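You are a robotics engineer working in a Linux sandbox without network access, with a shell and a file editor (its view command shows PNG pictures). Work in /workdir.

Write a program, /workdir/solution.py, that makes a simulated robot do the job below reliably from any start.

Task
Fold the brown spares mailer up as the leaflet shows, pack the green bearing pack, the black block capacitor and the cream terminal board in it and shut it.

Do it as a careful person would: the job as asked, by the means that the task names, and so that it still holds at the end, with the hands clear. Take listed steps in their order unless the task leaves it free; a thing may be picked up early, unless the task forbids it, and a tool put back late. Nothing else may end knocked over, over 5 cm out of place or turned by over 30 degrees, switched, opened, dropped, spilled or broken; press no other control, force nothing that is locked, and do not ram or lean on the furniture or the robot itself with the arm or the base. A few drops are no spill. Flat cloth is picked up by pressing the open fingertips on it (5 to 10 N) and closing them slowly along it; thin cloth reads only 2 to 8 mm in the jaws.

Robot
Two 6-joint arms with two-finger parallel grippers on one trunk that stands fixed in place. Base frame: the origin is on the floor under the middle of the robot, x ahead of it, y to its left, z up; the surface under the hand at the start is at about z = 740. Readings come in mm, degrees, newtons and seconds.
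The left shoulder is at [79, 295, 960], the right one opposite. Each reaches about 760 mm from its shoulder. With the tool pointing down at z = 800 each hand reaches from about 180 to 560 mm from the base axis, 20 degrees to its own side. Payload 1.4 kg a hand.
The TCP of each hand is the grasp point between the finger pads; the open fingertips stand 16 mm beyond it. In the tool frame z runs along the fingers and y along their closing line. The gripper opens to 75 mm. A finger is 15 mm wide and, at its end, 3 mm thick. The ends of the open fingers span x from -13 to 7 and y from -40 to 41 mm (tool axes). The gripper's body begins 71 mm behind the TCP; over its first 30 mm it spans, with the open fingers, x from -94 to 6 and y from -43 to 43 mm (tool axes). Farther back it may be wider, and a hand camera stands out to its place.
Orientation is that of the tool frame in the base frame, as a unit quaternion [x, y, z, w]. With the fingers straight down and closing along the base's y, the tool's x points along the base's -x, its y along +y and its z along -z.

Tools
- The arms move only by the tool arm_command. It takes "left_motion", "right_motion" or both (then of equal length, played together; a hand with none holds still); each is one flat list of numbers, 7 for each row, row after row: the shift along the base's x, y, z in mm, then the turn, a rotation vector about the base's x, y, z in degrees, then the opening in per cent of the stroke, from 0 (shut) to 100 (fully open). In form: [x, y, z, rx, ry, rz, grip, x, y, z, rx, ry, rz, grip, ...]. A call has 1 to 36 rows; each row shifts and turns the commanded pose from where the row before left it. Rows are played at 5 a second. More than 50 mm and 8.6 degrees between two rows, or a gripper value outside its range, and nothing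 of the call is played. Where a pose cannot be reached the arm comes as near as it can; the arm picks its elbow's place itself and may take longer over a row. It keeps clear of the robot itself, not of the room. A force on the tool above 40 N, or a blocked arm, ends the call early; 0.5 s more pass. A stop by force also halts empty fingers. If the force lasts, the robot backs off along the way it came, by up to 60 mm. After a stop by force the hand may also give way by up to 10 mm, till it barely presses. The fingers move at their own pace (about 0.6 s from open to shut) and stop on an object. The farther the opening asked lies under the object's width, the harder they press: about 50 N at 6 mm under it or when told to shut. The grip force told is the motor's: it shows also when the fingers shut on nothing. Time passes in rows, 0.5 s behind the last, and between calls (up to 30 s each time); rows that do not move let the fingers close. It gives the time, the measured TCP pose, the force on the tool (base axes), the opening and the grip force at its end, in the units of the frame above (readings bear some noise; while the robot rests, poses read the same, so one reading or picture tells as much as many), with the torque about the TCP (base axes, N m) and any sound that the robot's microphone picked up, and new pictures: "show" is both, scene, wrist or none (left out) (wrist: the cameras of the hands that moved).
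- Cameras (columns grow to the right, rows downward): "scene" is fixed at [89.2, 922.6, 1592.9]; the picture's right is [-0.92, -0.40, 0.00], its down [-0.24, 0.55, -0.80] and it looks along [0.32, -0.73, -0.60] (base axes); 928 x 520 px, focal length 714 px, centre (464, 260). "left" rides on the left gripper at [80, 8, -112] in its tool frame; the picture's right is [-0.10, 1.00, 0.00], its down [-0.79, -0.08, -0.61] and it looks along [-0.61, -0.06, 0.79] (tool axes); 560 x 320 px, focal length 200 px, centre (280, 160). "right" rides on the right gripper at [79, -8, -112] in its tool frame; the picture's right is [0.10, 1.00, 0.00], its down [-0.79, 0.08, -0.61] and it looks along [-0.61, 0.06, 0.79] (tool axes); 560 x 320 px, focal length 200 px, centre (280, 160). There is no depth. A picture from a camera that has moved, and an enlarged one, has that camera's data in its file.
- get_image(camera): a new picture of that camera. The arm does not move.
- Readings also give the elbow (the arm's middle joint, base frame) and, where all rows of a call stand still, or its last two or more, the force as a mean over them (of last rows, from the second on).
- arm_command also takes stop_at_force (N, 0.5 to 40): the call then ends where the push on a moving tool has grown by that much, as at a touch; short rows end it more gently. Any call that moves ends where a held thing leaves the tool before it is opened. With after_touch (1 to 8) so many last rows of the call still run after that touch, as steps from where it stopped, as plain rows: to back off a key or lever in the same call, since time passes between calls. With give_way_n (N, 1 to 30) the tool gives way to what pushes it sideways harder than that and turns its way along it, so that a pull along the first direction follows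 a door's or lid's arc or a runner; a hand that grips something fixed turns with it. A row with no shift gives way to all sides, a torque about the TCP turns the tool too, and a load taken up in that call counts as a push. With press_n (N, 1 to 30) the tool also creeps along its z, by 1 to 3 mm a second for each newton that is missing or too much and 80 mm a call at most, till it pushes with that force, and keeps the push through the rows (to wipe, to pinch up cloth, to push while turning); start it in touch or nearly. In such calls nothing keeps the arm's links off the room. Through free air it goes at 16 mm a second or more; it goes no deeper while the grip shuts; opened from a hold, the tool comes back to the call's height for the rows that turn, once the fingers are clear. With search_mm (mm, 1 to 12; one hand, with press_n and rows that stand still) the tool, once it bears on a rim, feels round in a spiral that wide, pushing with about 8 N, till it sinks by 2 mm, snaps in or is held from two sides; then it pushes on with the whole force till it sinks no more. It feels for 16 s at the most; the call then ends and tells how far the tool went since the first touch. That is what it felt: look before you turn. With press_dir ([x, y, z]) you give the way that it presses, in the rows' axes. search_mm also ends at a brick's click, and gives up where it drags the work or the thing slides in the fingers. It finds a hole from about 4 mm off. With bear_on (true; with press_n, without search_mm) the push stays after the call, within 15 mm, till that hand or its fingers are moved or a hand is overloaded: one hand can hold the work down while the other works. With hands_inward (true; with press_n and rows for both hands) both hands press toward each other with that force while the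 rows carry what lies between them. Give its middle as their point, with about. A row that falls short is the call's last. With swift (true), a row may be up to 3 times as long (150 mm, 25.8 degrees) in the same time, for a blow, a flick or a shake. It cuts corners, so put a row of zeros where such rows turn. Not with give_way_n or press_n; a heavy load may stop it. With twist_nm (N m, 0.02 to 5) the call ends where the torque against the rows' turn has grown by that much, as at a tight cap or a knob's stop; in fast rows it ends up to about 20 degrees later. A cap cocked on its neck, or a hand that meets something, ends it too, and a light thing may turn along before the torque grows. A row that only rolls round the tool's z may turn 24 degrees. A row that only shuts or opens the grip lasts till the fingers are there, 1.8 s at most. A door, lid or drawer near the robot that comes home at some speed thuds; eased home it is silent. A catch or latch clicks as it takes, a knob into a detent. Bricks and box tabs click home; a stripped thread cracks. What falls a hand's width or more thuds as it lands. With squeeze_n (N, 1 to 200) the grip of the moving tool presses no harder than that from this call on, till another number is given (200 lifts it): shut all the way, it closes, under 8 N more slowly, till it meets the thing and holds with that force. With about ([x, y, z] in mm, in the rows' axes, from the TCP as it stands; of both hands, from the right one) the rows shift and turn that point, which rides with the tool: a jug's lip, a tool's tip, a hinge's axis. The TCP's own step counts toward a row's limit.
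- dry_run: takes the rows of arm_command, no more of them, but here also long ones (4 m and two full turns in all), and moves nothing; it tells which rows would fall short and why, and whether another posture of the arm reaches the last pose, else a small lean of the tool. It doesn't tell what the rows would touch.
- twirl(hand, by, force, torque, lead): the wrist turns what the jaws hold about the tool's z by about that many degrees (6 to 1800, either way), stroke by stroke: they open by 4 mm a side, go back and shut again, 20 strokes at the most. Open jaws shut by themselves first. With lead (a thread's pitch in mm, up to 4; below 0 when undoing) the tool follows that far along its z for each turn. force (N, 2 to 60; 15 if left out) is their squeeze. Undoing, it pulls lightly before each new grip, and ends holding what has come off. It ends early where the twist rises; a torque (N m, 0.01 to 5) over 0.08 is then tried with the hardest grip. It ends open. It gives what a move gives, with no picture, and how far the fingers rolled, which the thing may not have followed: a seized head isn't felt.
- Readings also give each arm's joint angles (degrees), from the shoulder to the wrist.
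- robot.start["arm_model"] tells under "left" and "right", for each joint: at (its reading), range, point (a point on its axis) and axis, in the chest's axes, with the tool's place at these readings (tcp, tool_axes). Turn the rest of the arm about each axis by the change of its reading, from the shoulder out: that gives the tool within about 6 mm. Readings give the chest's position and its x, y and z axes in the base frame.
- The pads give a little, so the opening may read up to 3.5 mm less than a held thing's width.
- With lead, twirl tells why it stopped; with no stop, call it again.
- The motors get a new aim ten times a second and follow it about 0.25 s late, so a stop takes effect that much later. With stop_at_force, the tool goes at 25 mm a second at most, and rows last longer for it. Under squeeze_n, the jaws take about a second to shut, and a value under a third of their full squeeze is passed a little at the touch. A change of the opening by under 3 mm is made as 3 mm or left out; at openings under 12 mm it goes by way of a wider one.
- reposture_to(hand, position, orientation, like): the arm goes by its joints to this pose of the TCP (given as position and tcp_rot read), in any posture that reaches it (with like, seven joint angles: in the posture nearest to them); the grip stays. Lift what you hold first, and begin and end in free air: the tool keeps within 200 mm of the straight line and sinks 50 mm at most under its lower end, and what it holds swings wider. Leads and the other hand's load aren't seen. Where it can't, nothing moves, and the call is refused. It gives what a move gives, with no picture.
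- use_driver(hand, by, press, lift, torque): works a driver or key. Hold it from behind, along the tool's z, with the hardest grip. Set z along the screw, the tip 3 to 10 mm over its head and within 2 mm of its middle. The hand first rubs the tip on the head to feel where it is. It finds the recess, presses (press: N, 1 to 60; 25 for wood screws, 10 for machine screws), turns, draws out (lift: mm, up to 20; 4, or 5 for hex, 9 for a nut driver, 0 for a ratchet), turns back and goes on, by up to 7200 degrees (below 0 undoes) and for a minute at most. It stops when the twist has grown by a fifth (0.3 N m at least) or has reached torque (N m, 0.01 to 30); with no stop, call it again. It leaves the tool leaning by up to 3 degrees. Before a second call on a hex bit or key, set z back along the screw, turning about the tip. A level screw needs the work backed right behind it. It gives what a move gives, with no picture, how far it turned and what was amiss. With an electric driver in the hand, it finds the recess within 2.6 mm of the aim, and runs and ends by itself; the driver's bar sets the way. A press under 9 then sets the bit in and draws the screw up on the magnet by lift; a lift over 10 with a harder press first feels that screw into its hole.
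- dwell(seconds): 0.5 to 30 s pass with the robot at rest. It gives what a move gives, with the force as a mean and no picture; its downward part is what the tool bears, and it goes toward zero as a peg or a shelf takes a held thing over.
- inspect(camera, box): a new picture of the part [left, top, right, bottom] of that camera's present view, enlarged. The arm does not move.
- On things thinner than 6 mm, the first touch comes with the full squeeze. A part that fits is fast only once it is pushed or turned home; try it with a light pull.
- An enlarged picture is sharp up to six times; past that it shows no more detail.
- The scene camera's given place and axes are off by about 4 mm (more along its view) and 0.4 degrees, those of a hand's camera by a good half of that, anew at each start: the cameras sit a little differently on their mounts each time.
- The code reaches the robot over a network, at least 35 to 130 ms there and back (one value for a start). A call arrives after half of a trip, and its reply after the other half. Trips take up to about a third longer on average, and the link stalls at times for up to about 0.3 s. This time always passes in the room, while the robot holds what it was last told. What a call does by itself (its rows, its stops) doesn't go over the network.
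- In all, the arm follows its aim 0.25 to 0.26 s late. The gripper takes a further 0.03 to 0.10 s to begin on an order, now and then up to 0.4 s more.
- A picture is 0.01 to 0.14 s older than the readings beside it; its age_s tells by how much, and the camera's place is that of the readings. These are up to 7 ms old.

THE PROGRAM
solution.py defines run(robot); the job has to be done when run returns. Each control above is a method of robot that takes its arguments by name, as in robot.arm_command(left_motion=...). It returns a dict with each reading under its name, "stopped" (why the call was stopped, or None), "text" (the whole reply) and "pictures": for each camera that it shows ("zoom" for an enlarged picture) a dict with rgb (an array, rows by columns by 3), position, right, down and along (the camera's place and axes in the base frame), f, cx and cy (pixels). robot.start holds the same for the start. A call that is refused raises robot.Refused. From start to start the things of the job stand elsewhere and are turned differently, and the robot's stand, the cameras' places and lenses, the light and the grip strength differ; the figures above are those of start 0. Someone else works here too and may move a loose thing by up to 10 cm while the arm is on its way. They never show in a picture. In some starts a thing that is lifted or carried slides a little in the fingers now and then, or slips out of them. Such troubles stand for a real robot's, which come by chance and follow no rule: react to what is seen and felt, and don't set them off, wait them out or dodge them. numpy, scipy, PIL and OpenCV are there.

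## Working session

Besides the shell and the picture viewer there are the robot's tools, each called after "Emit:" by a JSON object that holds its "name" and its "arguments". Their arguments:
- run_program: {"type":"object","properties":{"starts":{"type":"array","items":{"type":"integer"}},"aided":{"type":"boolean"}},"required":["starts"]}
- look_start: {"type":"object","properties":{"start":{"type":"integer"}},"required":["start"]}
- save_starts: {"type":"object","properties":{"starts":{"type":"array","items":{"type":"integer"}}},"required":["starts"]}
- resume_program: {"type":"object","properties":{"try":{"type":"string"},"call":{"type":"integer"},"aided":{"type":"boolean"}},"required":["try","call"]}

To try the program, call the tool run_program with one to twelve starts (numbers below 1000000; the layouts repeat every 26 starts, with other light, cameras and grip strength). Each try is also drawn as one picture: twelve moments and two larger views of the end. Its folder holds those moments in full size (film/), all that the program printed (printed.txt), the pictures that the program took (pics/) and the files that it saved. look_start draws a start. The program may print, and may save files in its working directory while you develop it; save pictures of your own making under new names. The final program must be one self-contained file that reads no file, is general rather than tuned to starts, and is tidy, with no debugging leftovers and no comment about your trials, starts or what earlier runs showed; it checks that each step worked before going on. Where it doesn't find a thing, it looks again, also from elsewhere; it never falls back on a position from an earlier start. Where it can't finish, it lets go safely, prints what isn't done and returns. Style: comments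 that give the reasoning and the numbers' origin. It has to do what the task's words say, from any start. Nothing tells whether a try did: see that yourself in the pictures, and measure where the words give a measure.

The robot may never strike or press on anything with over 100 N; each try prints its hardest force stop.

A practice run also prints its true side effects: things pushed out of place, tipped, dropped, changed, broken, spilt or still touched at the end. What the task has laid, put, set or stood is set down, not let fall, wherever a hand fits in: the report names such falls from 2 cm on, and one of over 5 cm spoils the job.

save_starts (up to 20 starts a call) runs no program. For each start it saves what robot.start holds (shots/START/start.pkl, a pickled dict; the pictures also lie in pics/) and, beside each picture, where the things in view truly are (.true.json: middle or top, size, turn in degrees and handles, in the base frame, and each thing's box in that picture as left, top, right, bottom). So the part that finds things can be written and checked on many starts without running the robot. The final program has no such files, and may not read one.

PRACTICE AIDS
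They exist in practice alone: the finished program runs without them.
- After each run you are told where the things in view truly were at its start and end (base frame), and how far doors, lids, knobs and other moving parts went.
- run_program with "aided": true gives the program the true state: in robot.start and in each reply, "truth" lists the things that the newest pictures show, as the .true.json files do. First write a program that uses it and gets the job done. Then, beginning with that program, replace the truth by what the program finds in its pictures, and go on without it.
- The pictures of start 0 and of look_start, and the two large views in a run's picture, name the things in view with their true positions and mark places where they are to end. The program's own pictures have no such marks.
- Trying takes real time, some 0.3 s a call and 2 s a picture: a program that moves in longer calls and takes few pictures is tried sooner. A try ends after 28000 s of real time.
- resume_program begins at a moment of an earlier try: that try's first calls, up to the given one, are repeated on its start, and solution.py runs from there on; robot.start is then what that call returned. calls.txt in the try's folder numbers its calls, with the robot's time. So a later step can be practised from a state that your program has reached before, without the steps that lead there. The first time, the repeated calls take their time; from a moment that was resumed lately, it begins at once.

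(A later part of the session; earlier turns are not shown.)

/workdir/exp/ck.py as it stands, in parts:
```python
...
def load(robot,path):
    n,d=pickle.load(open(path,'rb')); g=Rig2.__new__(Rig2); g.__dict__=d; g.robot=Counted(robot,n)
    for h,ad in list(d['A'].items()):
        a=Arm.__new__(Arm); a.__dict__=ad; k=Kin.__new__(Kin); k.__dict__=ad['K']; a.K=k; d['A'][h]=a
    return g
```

```bash
cd /workdir; ls; ls exp tmp runs; wc -l exp/*.py
```

```text
exp
m.py
pics
runs
shots
solution.py
start0
tmp
exp:
base.py
ck.py
ctl.py
e1.py
e10.py
e11.py
e12.py
e2.py
e3.py
e4.py
e5.py
e6.py
e7.py
e8.py
e9.py
fake.py
flat.py
kin.py

runs:
003_start0
004_start21
005_start18
006_start18
007_start18
008_start18
009_start18
010_start18
011_start18
012_start18
013_start18
014_start18
015_start18
016_start18
017_start18
018_start18
019_start18
020_start18
021_start18
022_start18
023_start18
024_start18
025_start18

tmp:
O18.pkl
a1.py
a2.py
a3.py
a4.py
a5.py
a6.py
geo.py
leaf.png
m.png
reach.py
rect.png
rect.py
sc0.png
sc18.png
sc9.png
three.pkl
two.pkl
   63 exp/base.py
   15 exp/ck.py
   94 exp/ctl.py
   22 exp/e1.py
   27 exp/e10.py
   19 exp/e11.py
    9 exp/e12.py
   37 exp/e2.py
   30 exp/e3.py
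   27 exp/e4.py
   19 exp/e5.py
   31 exp/e6.py
   19 exp/e7.py
   39 exp/e8.py
   32 exp/e9.py
   27 exp/fake.py
   42 exp/flat.py
   30 exp/kin.py
  582 total
```

```bash
cd /workdir; cat exp/base.py exp/kin.py exp/ctl.py exp/ck.py
```

```text
import numpy as np, time, os, pickle, json
from scipy.spatial.transform import Rotation as Rot
np.set_printoptions(precision=1,suppress=True,linewidth=200)
def rv(v): return Rot.from_rotvec(np.radians(v)).as_matrix()
def unit(v):
    v=np.asarray(v,float); return v/np.linalg.norm(v)
def tool(z,y):
    z=unit(z); y=np.asarray(y,float); y=unit(y-z*(y@z)); return np.column_stack([np.cross(y,z),y,z])
class Rig:
    def __init__(s,robot):
        s.robot=robot; s.r=robot.start; s.cmd={}; s.grip={}
        for h in ('left','right'):
            s.cmd[h]=s.pose(h); s.grip[h]=min(100,s.r[h+'_finger_gap']/.75)
        s.T={}; s.eat(s.r); s.log=[]
    def eat(s,r):
        for t in r.get('truth') or []:
            s.T[t['name'].replace('brown spares mailer ','')]=t
    def pose(s,h): return np.array(s.r[h+'_position']),Rot.from_quat(s.r[h+'_tcp_rot']).as_matrix()
    def line(s,a,b,speed,g0,g1,turn=40):
        (p0,R0),(p1,R1)=a,b
        w=Rot.from_matrix(R1@R0.T).as_rotvec(degrees=True)
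        n=int(max(1,np.ceil(np.linalg.norm(p1-p0)/(speed/5)),np.ceil(np.linalg.norm(w)/(turn/5))))
        return [(p0+(p1-p0)*k/n,rv(w*k/n)@R0,g1) for k in range(1,n+1)]
    def play(s,paths,**kw):
        n=max(len(v) for v in paths.values())
        for i in range(0,n,36):
            a={}
            for h,P in paths.items():
                rows=[]
                for k in range(i,min(n,i+36)):
                    p,R,g=P[min(k,len(P)-1)]
                    rows+=[*(p-s.cmd[h][0]),*Rot.from_matrix(R@s.cmd[h][1].T).as_rotvec(degrees=True),g]
                    s.cmd[h]=(p,R); s.grip[h]=g
                a[h+'_motion']=[float(x) for x in rows]
            s.r=s.robot.arm_command(**a,**kw); s.eat(s.r)
            for l in s.r['text'].split('\n'):
                if ':' not in l or 'reach' in l or 'stop' in l or 'sound' in l or 'heard' in l: print('  !!',l)
            if s.r['stopped']: print('  STOP',s.r['stopped']); break
    def go(s,h,p=None,R=None,g=None,speed=150,d=None,**kw):
        p=s.cmd[h][0] if p is None else np.array(p,float)
        if d is not None: p=p+d
        R=s.cmd[h][1] if R is None else R
        s.play({h:s.line(s.cmd[h],(p,R),speed,s.grip[h],s.grip[h] if g is None else g)},**kw)
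    def show(s,tag,h):
        p,R=s.pose(h)
        print(f"{tag:10s} t{s.r['t']:.0f} {h[0]} p",p,'cmd-p',s.cmd[h][0]-p,'dR',Rot.from_matrix(s.cmd[h][1]@R.T).as_rotvec(degrees=True),'F',np.array(s.r[h+'_wrist_force']),'gap',s.r[h+'_finger_gap'])
    def look(s,cam='scene',box=None):
        r=s.robot.inspect(camera=cam,box=[int(b) for b in box]) if box is not None else s.robot.get_image(camera=cam)
        s.eat(r); return r
    def zoom(s,p,w=160):
        c=s.scene; d=np.array(p)-c['position']; z=d@c['along']
        u=c['cx']+c['f']*(d@c['right'])/z; v=c['cy']+c['f']*(d@c['down'])/z
        h=w*520/928
        u=np.clip(u,w/2,928-w/2); v=np.clip(v,h/2,520-h/2)
        return s.look('scene',[u-w/2,v-h/2,u+w/2,v+h/2])
    def angles(s,r,pre=''):
        o=[]
        for t in r.get('truth') or []:
            if 'now' in t: o.append(''.join(w[0] for w in t['name'].split()[3:])+(t['name'].split()[-1][1])+':%.0f'%t['now'])
            elif t['name']=='brown spares mailer': o.append(f"BOX{t['centre']} {t['yaw']} tilt{t['tilt']}")
        print('   ',' '.join(sorted(x for x in o if (x.startswith(pre) and not x.endswith((':0',':-0'))) or x[0]=='B')))
    def frame(s):
        m=s.T['brown spares mailer']; return np.array([*m['centre'][:2],740.]),rv([0,0,m['yaw']])
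USED=[0,1,3,4,5,6]
def axrot(a,t):
    c,s=np.cos(t),np.sin(t); x,y,z=a; k=1-c
    return np.array([[c+x*x*k,x*y*k-z*s,x*z*k+y*s],[y*x*k+z*s,c+y*y*k,y*z*k-x*s],[z*x*k-y*s,z*y*k+x*s,c+z*z*k]])
def logR(R):
    return Rot.from_matrix(R).as_rotvec()
class Kin:
    def __init__(s,start,h):
        m=start['arm_model'][h]; o=np.array([0,0,960.])
        s.q0=np.array(m['at'])[USED]; s.lim=np.array(m['range'])[USED]
        s.pt=np.array(m['point'])[USED]+o; s.ax=np.array([unit(m['axis'][i]) for i in USED])
        s.p0=np.array(m['tcp'])+o; u,_,v=np.linalg.svd(np.array(m['tool_axes']).T); s.R0=u@v
    def fk(s,q,full=False):
        R=np.eye(3); t=np.zeros(3); P=[];A=[]
        for i in range(6):
            P.append(R@s.pt[i]+t); A.append(R@s.ax[i])
            Q=axrot(s.ax[i],np.radians(q[i]-s.q0[i])); t=t+R@(s.pt[i]-Q@s.pt[i]); R=R@Q
        p=R@s.p0+t; R=R@s.R0
        if not full: return p,R
        P=np.array(P);A=np.array(A)
        return p,R,np.vstack([np.cross(A,p-P).T,A.T]),P,A
    def ik(s,p,R,q,n=40):
        q=np.array(q,float)
        for _ in range(n):
            p1,R1,J,_,_=s.fk(q,True); e=np.r_[p-p1,200*logR(R@R1.T)]
            if np.linalg.norm(e)<.02: break
            J=J*np.array([1,1,1,200,200,200])[:,None]
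            d=np.degrees(np.linalg.solve(J.T@J+4*np.eye(6),J.T@e))
            q=np.clip(q+d*min(1,20/np.abs(d).max()),s.lim[:,0],s.lim[:,1])
        return q,np.linalg.norm(e)
KP=np.array([80,80,80,10,10,10.])
TIP=np.array([0,0,16.])
class Arm:
    def __init__(s,start,h,off,base):
        s.h=h; s.K=Kin(start,h); s.off=np.array(off,float); s.base=np.array(base,float)
        s.q=np.array(start[h+'_joint angles'])[USED]; s.qc=s.K.ik(np.array(start[h+'_position']),Rot.from_quat(start[h+'_tcp_rot']).as_matrix(),s.q)[0]
        s.q=s.qc.copy(); s.qd=s.q.copy(); s.grip=100.; s.dirn=np.zeros(6); s.F=np.zeros(3)
        s.fr=np.array([[-.3,-1.6,-.7,-1.,-.75,-.7],[.3,1.1,.8,.7,.75,.7]])
    def read(s,r):
        q=np.array(r[s.h+'_joint angles'])[USED]; p,R,J,_,_=s.K.fk(q,True)
        A=np.vstack([np.eye(6)/.04,J[:3]*np.pi/180/.1]); s.q=q+np.linalg.lstsq(A,np.r_[np.zeros(6),(r[s.h+'_position']-p)/.1],rcond=None)[0]
    def pose(s,q=None):
        p,R=s.K.fk((s.q if q is None else q)+s.off); return p+s.base+R@TIP,R
    def ik(s,p,R,q):
        q,e=s.K.ik(p-s.base-R@TIP,R,q+s.off); return q-s.off,e
    def push(s,q,F):
        p,R,J,_,_=s.K.fk(q+s.off,True)
        F=np.r_[F,0,0,0][:6]; return np.degrees((J[:3].T@F[:3]+J[3:].T@(np.cross(R@TIP,F[:3])+F[3:]))/1000/KP)
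    def plan(s,way,soft=False):
        # way: list of (tip,R,grip,F)
        out=[]; qd=s.qd.copy(); prev=qd; held=s.q.copy(); dirn=s.dirn.copy()
        for p,R,g,F in way:
            qd,e=s.ik(p,R,qd)
            if e>.5: print('  IK fail',s.h,p,round(e,1),qd)
            d=qd-held; mv=np.abs(d)>np.where(np.sign(d)==dirn,0,.15)
            dirn=np.where(mv,np.sign(d),dirn); held=np.where(mv,qd,held)
            ff=np.where(dirn>0,s.fr[1],np.where(dirn<0,s.fr[0],0))
            if soft:
                v=(qd-prev)*np.array([450,450,350,245,185,45.]); v=v/max(1e-6,np.abs(v).max())*(np.abs(v).max()>3)
                ff=s.fr.mean(0)+(s.fr[1]-s.fr[0])/2*np.tanh(3*v); held=qd; prev=qd
            out.append((np.clip(held+ff+s.push(qd,F),s.K.lim[:,0]+.5,s.K.lim[:,1]-.5),g))
        s.qd=qd; s.dirn=dirn; s.F=np.array(way[-1][3],float); s.goal=way[-1][:2]
        return out
class Rig2(Rig):
    def __init__(s,robot,cal,start=None):
        start=start or robot.start
        s.robot=robot; s.r=robot.start; s.T={}; s.eat(s.r); s.scene=start['pictures']['scene']
        s.A={h:Arm(start,h,*cal[h]) for h in ('left','right')}
        for a in s.A.values(): a.goal=a.pose()
    def send(s,plans,**kw):
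        n=max(len(v) for v in plans.values())
        for i in range(0,n,36):
            arg={}
            for h,P in plans.items():
                a=s.A[h]; rows=[]; p0,R0=a.K.fk(a.qc)
                for k in range(i,min(n,i+36)):
                    a.qc,a.grip=P[min(k,len(P)-1)]; p,R=a.K.fk(a.qc)
                    rows+=[*(p-p0),*np.degrees(logR(R@R0.T)),a.grip]; p0,R0=p,R
                arg[h+'_motion']=[float(x) for x in rows]
            s.r=s.robot.arm_command(**arg,**kw); s.eat(s.r)
            for a in s.A.values(): a.read(s.r)
            for l in s.r['text'].split('\n'):
                if ':' not in l or 'reach' in l or 'stop' in l or 'sound' in l or 'heard' in l: print('  !!',l)
            if s.r['stopped']: print('  STOP',s.r['stopped']); break
    def way(s,h,p=None,R=None,g=None,F=(0,0,0),speed=100,d=None,turn=22,frm=None):
        a=s.A[h]; p0,R0,g0,F0=frm or (*a.goal,a.grip,a.F)
        p=p0 if p is None else np.array(p,float); R=R0 if R is None else R; g=g0 if g is None else g
        if d is not None: p=p+d
        w=np.degrees(logR(R@R0.T)); F=np.r_[F,0,0,0][:6]; F0=np.r_[F0,0,0,0][:6]
        n=int(max(1,np.ceil(np.linalg.norm(p-p0)/(speed/5)),np.ceil(np.linalg.norm(w)/(turn/5)),np.ceil(np.linalg.norm((F-F0)[:3])/2.5)))
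        return [(p0+(p-p0)*k/n,rv(w*k/n)@R0,g,F0+(F-F0)*k/n) for k in range(1,n+1)]
    def follow(s,ways,wait=1,soft=False,**kw):
        P={h:s.A[h].plan(w,soft) for h,w in ways.items()}
        s.send({h:v+v[-1:]*wait for h,v in P.items()},**kw)
    def go(s,h,*a,settle=0,soft=False,**k):
        s.follow({h:s.way(h,*a,**k)},soft=soft)
        if settle: s.settle(h,settle)
    def path(s,h,pts,soft=False,kw={},**k):
        w=[]
        for d in pts: w+=s.way(h,frm=w[-1] if w else None,**(k|d))
        s.follow({h:w},soft=soft,**kw)
    def settle(s,h,tol=1.5,n=5):
        a=s.A[h]; log=[]
        for i in range(n+1):
            e=a.goal[0]-a.pose()[0]; log.append(np.linalg.norm(e))
            if log[-1]<tol or i==n: break
            d=a.qd-a.q
            lag=a.qc-a.q-a.push(a.qd,a.F)
            for j in range(6):
                if a.dirn[j]!=0 and i==0:
                    k=int(a.dirn[j]>0); a.fr[k,j]+=.4*(np.clip(lag[j]*a.dirn[j],.1,2.8)*a.dirn[j]-a.fr[k,j])
            p,R,J,_,_=a.K.fk(a.q+a.off,True); Jt=(J[:3]+np.cross(J[3:].T,R@TIP).T)*np.pi/180
            sd=np.array([1,.25,.5,1,1,.3]); Js=Jt*sd
            step=.5*d; step+=sd*np.linalg.solve(Js.T@Js+.05*np.eye(6),Js.T@(e-Jt@step))
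            mv=np.abs(step*np.linalg.norm(Jt,axis=0))>.35
            same=np.sign(step)==np.sign(lag)
            f=np.where(step>0,a.fr[1],a.fr[0]); f=np.where(same&(np.abs(lag)>np.abs(f)*.8),lag,f*.85)
            qc=np.where(mv,a.q+step+f+a.push(a.qd,a.F),a.qc); a.dirn=np.where(mv,np.sign(step),a.dirn)
            s.send({h:[(qc,a.grip)]})
        s.slog=np.array(log); return log
    def show(s,tag,h):
        a=s.A[h]; p,R=a.pose(); c,B=s.frame()
        print(f"{tag:8s} t{s.r['t']:.0f} {h[0]} tip",B.T@(p-c),'err',B.T@(p-a.goal[0]),'lag',a.qc-a.q,'F',B.T@np.array(s.r[h+'_wrist_force']),'gap',s.r[h+'_finger_gap'])
CAL18={'left':([0.15,1.34,-0.84,-4.78,1.45,-2.22],[-22.5,-1.44,5.5]),'right':([-0.84,-0.01,0.63,1.57,0.31,0.26],[5.5,4.16,0.71])}
class Counted:
    def __init__(s,robot,n=0): s.robot=robot; s.n=n; s.start=robot.start; s.Refused=robot.Refused
    def __getattr__(s,k):
        f=getattr(s.robot,k)
        def call(**kw): s.n+=1; return f(**kw)
        return call
def save(g,name):
    rb,r=g.robot,g.r; g.robot=None; g.r={k:v for k,v in r.items() if k!='pictures'}
    pickle.dump((rb.n,g.__dict__|{'A':{h:a.__dict__|{'K':a.K.__dict__} for h,a in g.A.items()}}),open(name+'.pkl','wb')); g.robot,g.r=rb,r
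    print('CHECKPOINT',name,'call',rb.n)
def load(robot,path):
    n,d=pickle.load(open(path,'rb')); g=Rig2.__new__(Rig2); g.__dict__=d; g.robot=Counted(robot,n)
    for h,ad in list(d['A'].items()):
        a=Arm.__new__(Arm); a.__dict__=ad; k=Kin.__new__(Kin); k.__dict__=ad['K']; a.K=k; d['A'][h]=a
    return g
```

```bash
cd /workdir; cat exp/e9.py exp/e10.py exp/e11.py exp/e12.py exp/fake.py exp/flat.py; cat m.py; ls runs/025_start18 runs/025_start18/pics pics start0 start0/pics
```

```text
def run(robot):
    g=Rig2(Counted(robot),CAL18)
    c,B=g.frame(); W=lambda x,y,z: c+B@[x,y,z]
    ex,ey,ez=B.T; h='right'
    def L(tag):
        r=g.look('right'); print(tag,end=' ');g.angles(r)
    def prise(hinge,u,w,lean,top=34,N=20,sq=13):
        v=np.cross(ez,u); d=75-w-3.5
        I=hinge-u*d+3*ez
        def pose(t,gap):
            k=u*np.cos(np.radians(t))+ez*np.sin(np.radians(t))
            z=np.cross(k,v)*-1; z=rv(k*lean)@z
            R=tool(z,k)
            if R[:,0]@[-1,0,0]+R[:,0]@[0,-.5,0]<0: R=R@rv([0,0,180])
            return I+k*gap/2,R,k
        p,R,k=pose(-3,75)
        g.go(h,p+50*ez,R,100); g.go(h,p+8*ez,speed=60); g.settle(h,1.5,2)
        Fi=lambda k,gap,n,f=1: np.r_[-n*ez,np.cross(-k*gap/2*f,-n*ez)]
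        g.go(h,p,F=Fi(k,75,N,.4),speed=20); g.show('touch',h)
        g.path(h,[dict(g=82,F=Fi(k,75,N,.7))]*4,kw=dict(squeeze_n=sq)); g.show('close',h)
        pts=[]
        for t in np.linspace(0,top,7)[1:]:
            gap=np.sqrt(max(0,w*w-(d*np.sin(np.radians(t)))**2))+d*np.cos(np.radians(t))
            p,R,k=pose(t,gap); pts.append(dict(p=p,R=R,g=60,F=Fi(k,gap,N)))
        g.path(h,pts,turn=40); g.show('t%d'%t,h); print('grip',g.r[h+'_grip_force']); L('')
        g.path(h,[dict(g=100)]*2); L('open')
        g.go(h,d=-R[:,2]*40); L('off')
    prise(W(85,-80,0),ex,52.3,0)
    prise(W(146.3,0,0),ex,62.7,0)
    save(g,'two')
    prise(W(30,-56.5,0),-ey,57.8,-35,top=33)
    save(g,'three')
def run(robot):
    g=load(robot,'/workdir/runs/022_start18/three.pkl')
    c,B=g.frame(); W=lambda x,y,z: c+B@[x,y,z]
    ex,ey,ez=B.T; h='right'
    def L(tag):
        r=g.look('right'); print(tag,'t',g.r['t'],end=' ');g.angles(r,'r')
    g.path(h,[dict(d=60*ez,g=0)],kw=dict(squeeze_n=200))
    RR=tool(-ez-.8*ex,-ex)
    g.go(h,W(160,-80,70),RR,0)
    RL=tool(-ez+0.7*ex+0.1*ey,-ex+0.7*ey)
    g.go('left',W(-80,0,120),RL,0)
    g.go('left',W(-60,0,15),speed=80); g.go('left',W(-60,0,3),F=(0,0,-10),speed=30)
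    g.go(h,W(150,-80,10)); g.go(h,W(145,-80,1),speed=30); g.show('low',h)
    g.go(h,W(127,-80,1),speed=30); g.show('in',h); L('in')
    def arc(a,r,x=85,y=-80): return W(x+r*np.cos(np.radians(a)),y,r*np.sin(np.radians(a)))
    for A in (60,90,115,140):
        g.path(h,[dict(p=arc(a,40)) for a in range(10,A+1,5)],speed=80); g.show('push',h); L('at %d'%A)
        g.path(h,[dict(p=arc(a,40)) for a in range(A-10,9,-15)],speed=100); L('rel')
    g.r=g.robot.dwell(seconds=15); L('wait')
    g.path(h,[dict(p=W(160,-80,50)),dict(p=W(235,0,40)),dict(p=W(222,0,8))]); g.go(h,W(218,0,0),speed=30); g.show('low',h)
    g.go(h,W(200,0,0),speed=30); g.show('in',h); L('in')
    save(g,'chain')
    for A in (30,60,90,115):
        g.path(h,[dict(p=arc(a,min(100,max(45,110-a*1.5)),88.4,0)) for a in range(10,A+1,5)],speed=80); g.show('push',h); L('at %d'%A)
        if A>80: g.path(h,[dict(p=arc(a,45,88.4,0)) for a in range(A-10,14,-15)],speed=100); L('rel')
    save(g,'wall')
    g.zoom(W(80,0,30),300)
def run(robot):
    g=load(robot,'/workdir/runs/023_start18/wall.pkl')
    c,B=g.frame(); W=lambda x,y,z: c+B@[x,y,z]
    ex,ey,ez=B.T; h='right'
    def L(tag):
        r=g.look('right'); print(tag,'t',g.r['t'],end=' ');g.angles(r,'r')
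    def arc(a,r,x=85,y=-90): return W(x+r*np.cos(np.radians(a)),y,r*np.sin(np.radians(a)))
    g.path(h,[dict(p=W(150,0,15)),dict(p=W(150,-90,15)),dict(p=arc(40,40))])
    g.path(h,[dict(p=arc(a,40)) for a in range(50,111,15)],speed=80); g.r=g.robot.dwell(seconds=1)
    g.path(h,[dict(p=arc(a,40)) for a in range(120,151,15)],speed=80); L('150')
    g.r=g.robot.dwell(seconds=30); L('held')
    g.path(h,[dict(p=arc(a,40)) for a in range(135,49,-15)],speed=100); L('rel')
    g.path(h,[dict(p=arc(a,40)) for a in range(65,171,15)]+[dict(p=W(45,-90,5),F=-3*ez)],speed=80); g.show('flat',h); L('flat')
    g.path(h,[dict(p=arc(a,40)) for a in range(165,49,-15)],speed=100); L('rel')
    g.path(h,[dict(p=arc(a,40)) for a in range(65,171,15)]+[dict(p=W(45,-90,5),F=-14*ez)],speed=80); g.show('flat',h); L('hard')
    g.path(h,[dict(p=arc(a,40)) for a in range(165,49,-15)],speed=100); L('rel')
    g.path(h,[dict(p=W(115,-90,80),R=tool(-ez,-ex)),dict(p=W(60,-90,80))]+[dict(p=arc(a,40)) for a in range(120,14,-15)],speed=100); L('back')
    g.path(h,[dict(p=arc(a,40)) for a in range(30,121,15)]+[dict(p=W(60,-90,80))],speed=100); L('rel')
    save(g,'ear')
def run(robot):
    g=Rig2(Counted(robot),CAL18); c=g.scene; print(c['position']); D=[]
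    h='right'; p=np.array([420,-330,830.]); v=unit(p+[0,0,80]-c['position'])
    z=unit(np.cross(np.cross(v,[0,0,-1.]),v))
    for y,gr in ((v,0),(np.cross(v,z),0),(np.cross(v,z),100)):
        R=tool(z,y)
        if R[:,0]@[-1,-.5,0]<0: R=R@rv([0,0,180])
        g.go(h,p,R,gr); g.go(h,p,R,gr); q,R=g.A[h].pose(); r=g.zoom(q-R[:,2]*95-R[:,0]*20,330); D.append((q,R,gr,r['pictures']['zoom'],g.A[h].q))
    pickle.dump(D,open('D.pkl','wb'))
# kinematic stand-in robot: catches crashes and IK failures before a real try
import sys,pickle,json,numpy as np
src=open(sys.argv[1] if len(sys.argv)>1 else '/workdir/solution.py').read(); G={}; exec(src,G)
from scipy.spatial.transform import Rotation as Rot
st=pickle.load(open('/workdir/shots/18/start.pkl','rb'))
T=[]
for c in ('scene','left','right'):
    j=json.load(open(f'/workdir/shots/18/pics/000_{c}.true.json')); T+=j if isinstance(j,list) else j['things']
st['truth']=T
class R:
    Refused=Exception; start=st
    def __init__(s):
        s.r=dict(st); s.K={h:G['Kin'](st,h) for h in ('left','right')}; s.t=0
    def arm_command(s,**k):
        r=dict(s.r)
        for h in ('left','right'):
            m=k.get(h+'_motion')
            if not m: continue
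            p=np.array(r[h+'_position']); Q=Rot.from_quat(r[h+'_tcp_rot']); q=np.array(r[h+'_joint angles'])[G['USED']]
            for row in np.reshape(m,(-1,7)):
                if np.linalg.norm(row[:3])>50 or np.linalg.norm(row[3:6])>8.6: print('ROW TOO LONG',row)
                p=p+row[:3]; Q=Rot.from_rotvec(row[3:6],degrees=True)*Q; q,e=s.K[h].ik(p,Q.as_matrix(),q)
            r[h+'_position']=p; r[h+'_tcp_rot']=Q.as_quat(); r[h+'_joint angles']=np.insert(q,2,0); r[h+'_finger_gap']=row[6]*.75
        r['t']+=len(k.get('left_motion') or k.get('right_motion'))/35+.6; r['text']='t: 0'; r['stopped']=None; s.r=r; return r
    def get_image(s,**k): return s.r
    inspect=dwell=get_image
import os; os.chdir('/workdir/tmp'); G['run'](R())
import cv2
from scipy.ndimage import map_coordinates
HALF=[(0,-103.8),(5.2,-105.2),(9.1,-109),(10.5,-114.3),(85,-114.3),(85,-112.4),(112.5,-110.4),(137.3,-96.4),(137.3,-64),(133.3,-60),(88,-60),(88,-57.9),(146.3,-57.9),(146.3,-54),(209,-50.8),(209,-40.5),(212,-38.5),(212,-21),(209,-19),
 (209,19),(212,21),(212,38.5),(209,40.5),(209,50.8),(146.3,54),(146.3,57.9),(88,57.9),(88,60),(133.3,60),(137.3,64),(137.3,96.4),(112.5,110.4),(85,112.4),(85,114.5),(77,114.5),(77,117.3),(85,118.8),(93,122.5),(101,128.5),(109,138),(117,149.5),(125.8,163.5),(125.8,200.5),(77,217.5),(77,224),(72.3,224),(72.3,254),(70.6,262.4),(65.9,269.6),(58.7,274.3),(50.3,276),(0,276)]
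OUT=np.array(HALF+[(-x,y) for x,y in HALF[-2:0:-1]],float)
def samples(poly,step=4,minlen=6):
    P=[];T=[]
    for a,b in zip(poly,np.roll(poly,-1,0)):
        L=np.linalg.norm(b-a)
        if L<minlen: continue
        n=max(1,int((L-3)/step))
        for k in range(n): P.append(a+(b-a)*((1.5+(L-3)*(k+.5)/n)/L)); T.append((b-a)/L)
    return np.array(P),np.array(T)
SP,ST=samples(OUT)
keep=~((np.abs(np.abs(SP[:,1])-59)<1.5)&(np.abs(SP[:,0])<138))
SP,ST=SP[keep],ST[keep]
def cardness(rgb):
    f=rgb.astype('f4'); return cv2.GaussianBlur(f[...,0]-0.5*f[...,1]-0.5*f[...,2]+0.25*f[...,0],(0,0),0.7)
def fit_cam(pic,Pw,Tw,p,C,radii=(24,24,16,16,10,10,6,4,3,2,2,2)):
    img=cardness(pic['rgb']); H,W=img.shape; f,cx,cy=pic['f'],pic['cx'],pic['cy']
    def proj(X):
        d=(X-p)@C; return np.c_[cx+f*d[:,0]/d[:,2],cy+f*d[:,1]/d[:,2]],d
    for rad in radii:
        uv,d=proj(Pw); t=proj(Pw+Tw*.5)[0]-uv; t/=np.linalg.norm(t,axis=1)[:,None]; n=np.c_[-t[:,1],t[:,0]]
        ok=(d[:,2]>30)&(uv[:,0]>3)&(uv[:,0]<W-3)&(uv[:,1]>3)&(uv[:,1]<H-3)
        s=np.arange(-rad-1,rad+1.01,.5)
        S=uv[:,None]+n[:,None]*s[None,:,None]
        prof=map_coordinates(img,[S[...,1]-.5,S[...,0]-.5],order=1,mode='nearest')
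        G=prof[:,:-4]-prof[:,4:]; ss=s[2:-2]
        k=np.clip(np.argmax(G*np.exp(-.5*(ss/rad/1.2)**2),1),1,len(ss)-2); i=np.arange(len(k))
        a,b,c=G[i,k-1],G[i,k],G[i,k+1]; off=ss[k]+.5*np.clip(.5*(a-c)/np.minimum(a-2*b+c,-1e-6),-1,1)
        ok&=b>12
        for it in range(4):
            u2,d=proj(Pw); r=off-((u2-uv)*n).sum(1)
            g=np.c_[n[:,0]*f/d[:,2],n[:,1]*f/d[:,2],-f*(n[:,0]*d[:,0]+n[:,1]*d[:,1])/d[:,2]**2]
            J=np.c_[-g,np.cross(g,d)]
            w=ok/(1+(r/(rad*.25))**2)**2
            x=np.linalg.solve((J.T*w)@J+np.diag([1,1,1,4e4,4e4,4e4])*rad**2*2e-3,(J.T*w)@r)
            p=p+C@x[:3]; C=C@Rot.from_rotvec(x[3:]).as_matrix()
    inl=ok&(np.abs(r)<1)
    cov=np.linalg.inv((J.T*inl)@J+1e-6*np.eye(6))*.1
    return p,C,inl.sum(),np.sqrt(np.mean(r[inl]**2)),proj(Pw)[0],inl,cov
#!/usr/bin/env python3
# montage: m.py out cols width files...
import sys
from PIL import Image, ImageDraw
out,cols,w=sys.argv[1],int(sys.argv[2]),int(sys.argv[3]); F=sys.argv[4:]
h=w*520//928
W=Image.new('RGB',(cols*w,((len(F)+cols-1)//cols)*h))
for i,f in enumerate(F):
    im=Image.open(f).convert('RGB'); im.thumbnail((w,h)) if im.width>w else None
    if im.width<w*.9: im=im.resize((w,w*im.height//im.width))
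    ImageDraw.Draw(im).text((3,3),f.split('/')[-1],fill=(255,255,0))
    W.paste(im,((i%cols)*w,(i//cols)*h))
W.save(out)
pics:

runs/025_start18:
D.pkl
calls.txt
film
film.png
pics
printed.txt
solution.py

runs/025_start18/pics:
000_left.json
000_left.png
000_right.json
000_right.png
000_scene.json
000_scene.png
003_zoom.json
003_zoom.png
007_zoom.json
007_zoom.png
010_zoom.json
010_zoom.png

start0:
pics

start0/pics:
000_left.json
000_left.png
000_right.json
000_right.png
000_scene.json
000_scene.png
```

View /workdir/start0/pics/000_scene.png

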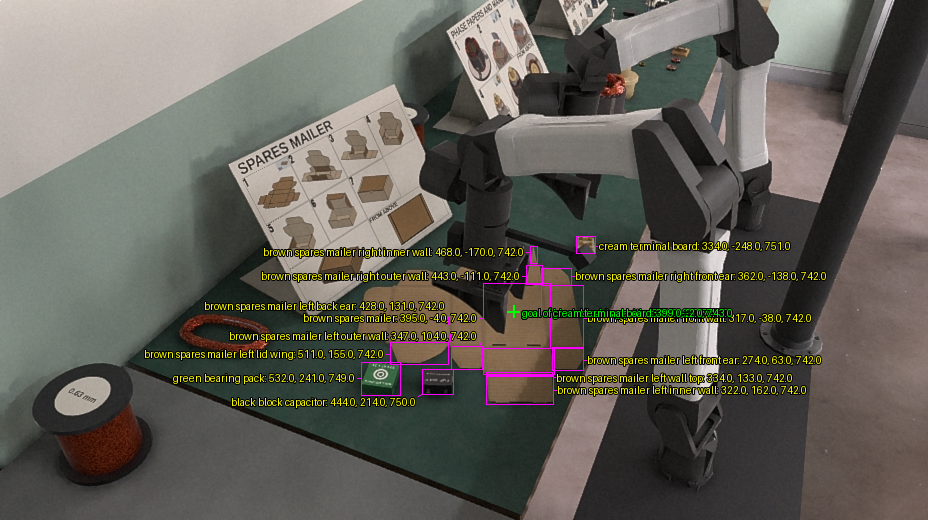

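```bash
cd /workdir; cat > tmp/hull.py <<'E'
import pickle,numpy as np,cv2
D=pickle.load(open('/workdir/runs/025_start18/D.pkl','rb'))
ims=[]
for k,(tip,R,g,pic,q) in enumerate(D):
    im=np.ascontiguousarray(pic['rgb'][...,::-1]); im=np.clip(255*(im/255.)**.6,0,255).astype('u1')
    tcp=tip-R[:,2]*16
    def P(v):
        d=tcp+R@np.array(v,float)-pic['position']; z=d@pic['along']
        return (int(pic['cx']+pic['f']*(d@pic['right'])/z),int(pic['cy']+pic['f']*(d@pic['down'])/z))
    for a in range(-120,121,20):
        for z in range(-220,41,20):
            v=(a,0,z) if k==0 else (0,a,z)
            cv2.circle(im,P(v),2 if (a%100==0 or z%100==0) else 1,(0,0,255) if (a==0 or z==0) else (0,255,255),-1)
    cv2.putText(im,'+x' if k==0 else '+y',P((120,0,40) if k==0 else (0,120,40)),0,.6,(0,255,255))
    print(im.shape); ims.append(im)
    cv2.imwrite(f'/workdir/tmp/h{k}.png',im)
E
python3 tmp/hull.py
```

```text
(520, 928, 3)
(520, 928, 3)
(520, 928, 3)
```

View /workdir/tmp/h0.png

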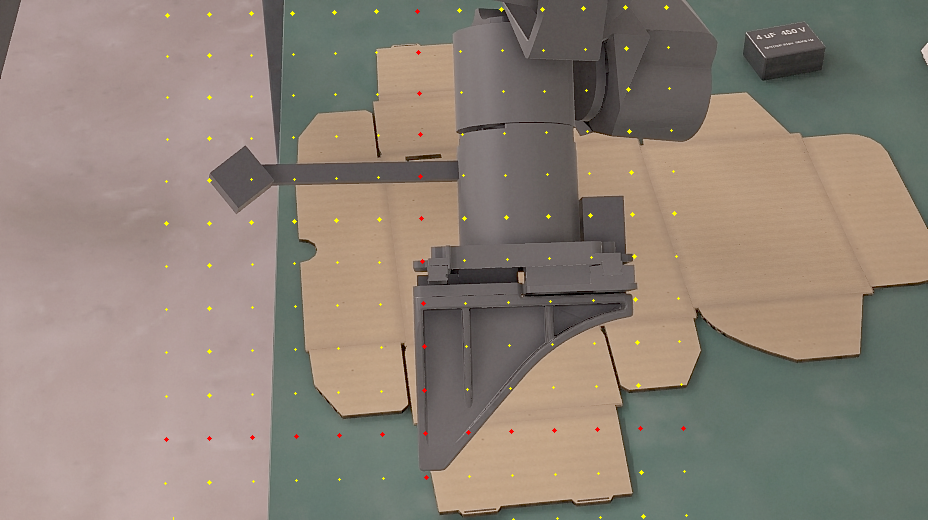

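View /workdir/tmp/h1.png

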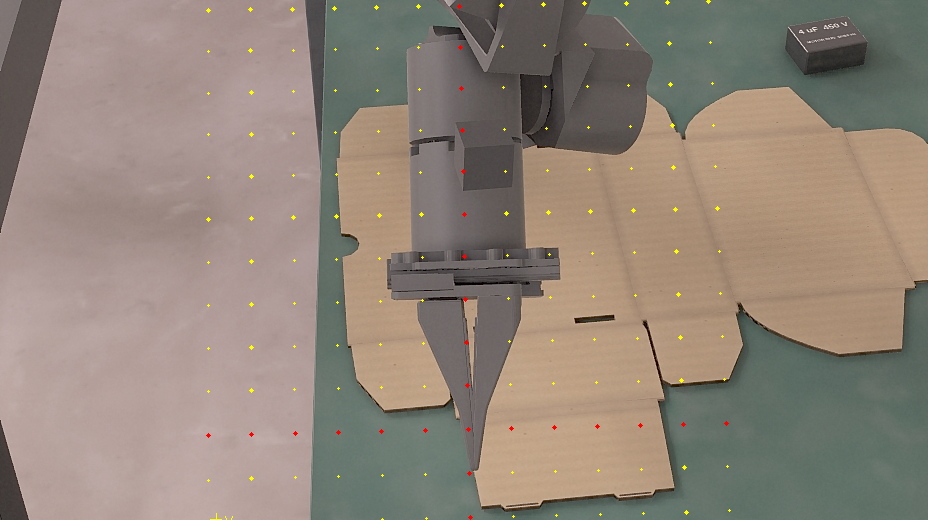

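View /workdir/tmp/h2.png

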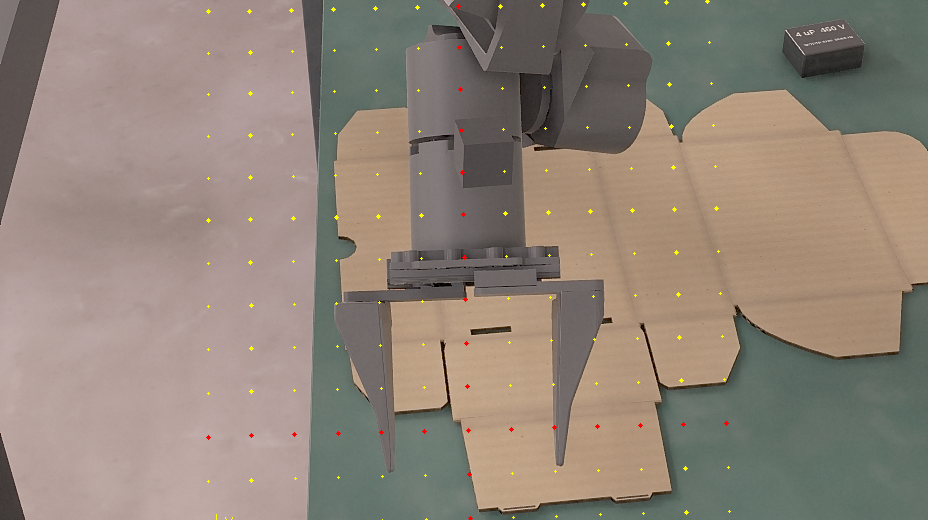

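```bash
cd /workdir
python3 - <<'E'
import pickle,json,numpy as np
np.set_printoptions(precision=2,suppress=True,linewidth=200)
st=pickle.load(open('shots/18/start.pkl','rb'))
print(st.keys())
for h in ('right',):
    m=st['arm_model'][h]
    for k,v in m.items(): print(k,np.array(v).tolist())
j=json.load(open('shots/18/pics/000_scene.true.json'))
T=j if isinstance(j,list) else j['things']
for t in T[:6]+T[-8:]: print(t)
import mujoco; print(mujoco.__version__)
E
cat runs/024_start18/calls.txt | tail -3
```

```text
dict_keys(['stopped', 'text', 't', 'left_position', 'left_tcp_rot', 'left_wrist_force', 'left_torque', 'left_finger_gap', 'left_grip_force', 'left_joint angles', 'left_elbow', 'right_position', 'right_tcp_rot', 'right_wrist_force', 'right_torque', 'right_finger_gap', 'right_grip_force', 'right_joint angles', 'right_elbow', 'chest position', 'chest axes', 'pictures', 'arm_model'])
at [29.63, 12.97, 0.0, 87.39, 79.6, 89.44, 29.02]
range [[-148.0, 173.0], [-88.0, 118.0], [0.0, 0.0], [2.0, 175.0], [-88.0, 88.0], [2.0, 178.0], [-118.0, 118.0]]
point [[60.0, -300.0, -40.9], [77.4, -290.1, 0.0], [77.4, -290.1, 0.0], [128.9, -260.8, 257.3], [347.7, -136.3, 272.2], [382.1, -116.8, 198.3], [347.7, -136.0, 162.9]]
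axis [[0.0, 0.0, 1.0], [-0.4944, 0.8693, 0.0], [0.0, 0.0, 0.0], [-0.4944, 0.8693, 0.0], [-0.4944, 0.8693, 0.0], [-0.8693, -0.4944, -0.0008], [-0.0041, 0.0088, -1.0]]
slides [False, False, False, False, False, False, False]
tcp [303.1, -135.3, 32.1]
tool_axes [[-0.9999, -0.0105, 0.0041], [-0.0105, 0.9999, 0.0089], [-0.0041, 0.0088, -1.0]]
{'name': 'brown spares mailer', 'centre': [469.0, -72.0, 741.0], 'size': [176.0, 113.0, 3.0], 'yaw': -87.0, 'tilt': 0, 'foot_top_z': [740.0, 743.0], 'box': [435, 264, 514, 338]}
{'name': 'green bearing pack', 'centre': [523.0, 262.0, 749.0], 'size': [50.0, 50.0, 18.0], 'yaw': -70.0, 'tilt': 0, 'foot_top_z': [740.0, 758.0], 'box': [469, 183, 499, 205]}
{'name': 'brown spares mailer inside', 'top': [473.0, -72.0, 743.0], 'size': [132.0, 86.0], 'yaw': -87.0}
{'name': 'black block capacitor', 'centre': [696.0, 104.0, 750.0], 'size': [47.0, 42.0, 21.0], 'yaw': 13.0, 'tilt': 0, 'foot_top_z': [740.0, 761.0], 'box': [564, 222, 594, 243]}
{'name': 'cream terminal board', 'centre': [407.0, -386.0, 751.0], 'size': [56.0, 36.0, 23.0], 'yaw': -152.0, 'tilt': 0, 'foot_top_z': [740.0, 763.0], 'box': [419, 435, 469, 481]}
{'name': 'brown spares mailer right front ear', 'centre': [391.0, -186.0, 741.0], 'handles': [[395.0, -205.0, 741.0]], 'moves': 'turns', 'axis': [-1.0, -0.05, 0.0], 'pivot': [387.0, -161.0, 741.0], 'now': -0.0, 'shut_open': [90.0, 0.0], 'box': [410, 336, 445, 363]}
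{'name': 'brown spares mailer left front ear', 'centre': [380.0, 33.0, 741.0], 'handles': [[383.0, 53.0, 741.0]], 'moves': 'turns', 'axis': [1.0, 0.05, 0.0], 'pivot': [379.0, 8.0, 741.0], 'now': -0.0, 'shut_open': [90.0, 0.0], 'box': [406, 253, 434, 272]}
{'name': 'brown spares mailer right wall top', 'centre': [477.0, -222.0, 741.0], 'moves': 'turns', 'axis': [-1.0, -0.05, 0.0], 'pivot': [476.0, -218.0, 741.0], 'now': 0.0, 'shut_open': [90.0, 0.0], 'box': [450, 357, 519, 367]}
{'name': 'brown spares mailer right inner wall', 'centre': [478.0, -254.0, 741.0], 'handles': [[479.0, -274.0, 741.0]], 'moves': 'turns', 'axis': [-1.0, -0.05, 0.0], 'pivot': [477.0, -225.0, 741.0], 'now': 0.0, 'shut_open': [90.0, 0.0], 'box': [450, 361, 525, 398]}
{'name': 'brown spares mailer left outer wall', 'centre': [463.0, 45.0, 741.0], 'moves': 'turns', 'axis': [1.0, 0.05, 0.0], 'pivot': [465.0, 16.0, 741.0], 'now': -0.0, 'shut_open': [90.0, 0.0], 'box': [433, 246, 496, 269]}
{'name': 'brown spares mailer right back ear', 'centre': [559.0, -178.0, 741.0], 'handles': [[556.0, -197.0, 741.0]], 'moves': 'turns', 'axis': [-1.0, -0.05, 0.0], 'pivot': [560.0, -153.0, 741.0], 'now': 0.0, 'shut_open': [90.0, 0.0], 'box': [515, 327, 549, 354]}
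{'name': 'brown spares mailer back wall', 'centre': [555.0, -68.0, 741.0], 'moves': 'turns', 'axis': [0.05, -1.0, 0.0], 'pivot': [526.0, -69.0, 741.0], 'now': -0.0, 'shut_open': [90.0, 0.0], 'box': [496, 263, 548, 331]}
{'name': 'brown spares mailer left wall top', 'centre': [462.0, 78.0, 741.0], 'moves': 'turns', 'axis': [1.0, 0.05, 0.0], 'pivot': [462.0, 74.0, 741.0], 'now': 0.0, 'shut_open': [90.0, 0.0], 'box': [435, 244, 489, 250]}
{'name': 'brown spares mailer left inner wall', 'centre': [460.0, 109.0, 741.0], 'handles': [[459.0, 130.0, 741.0]], 'moves': 'turns', 'axis': [1.0, 0.05, 0.0], 'pivot': [462.0, 81.0, 741.0], 'now': 0.0, 'shut_open': [90.0, 0.0], 'box': [434, 228, 489, 248]}
3.10.0
97 204.5 s get_image
98 207.4 s arm_command
99 207.5 s get_image
```

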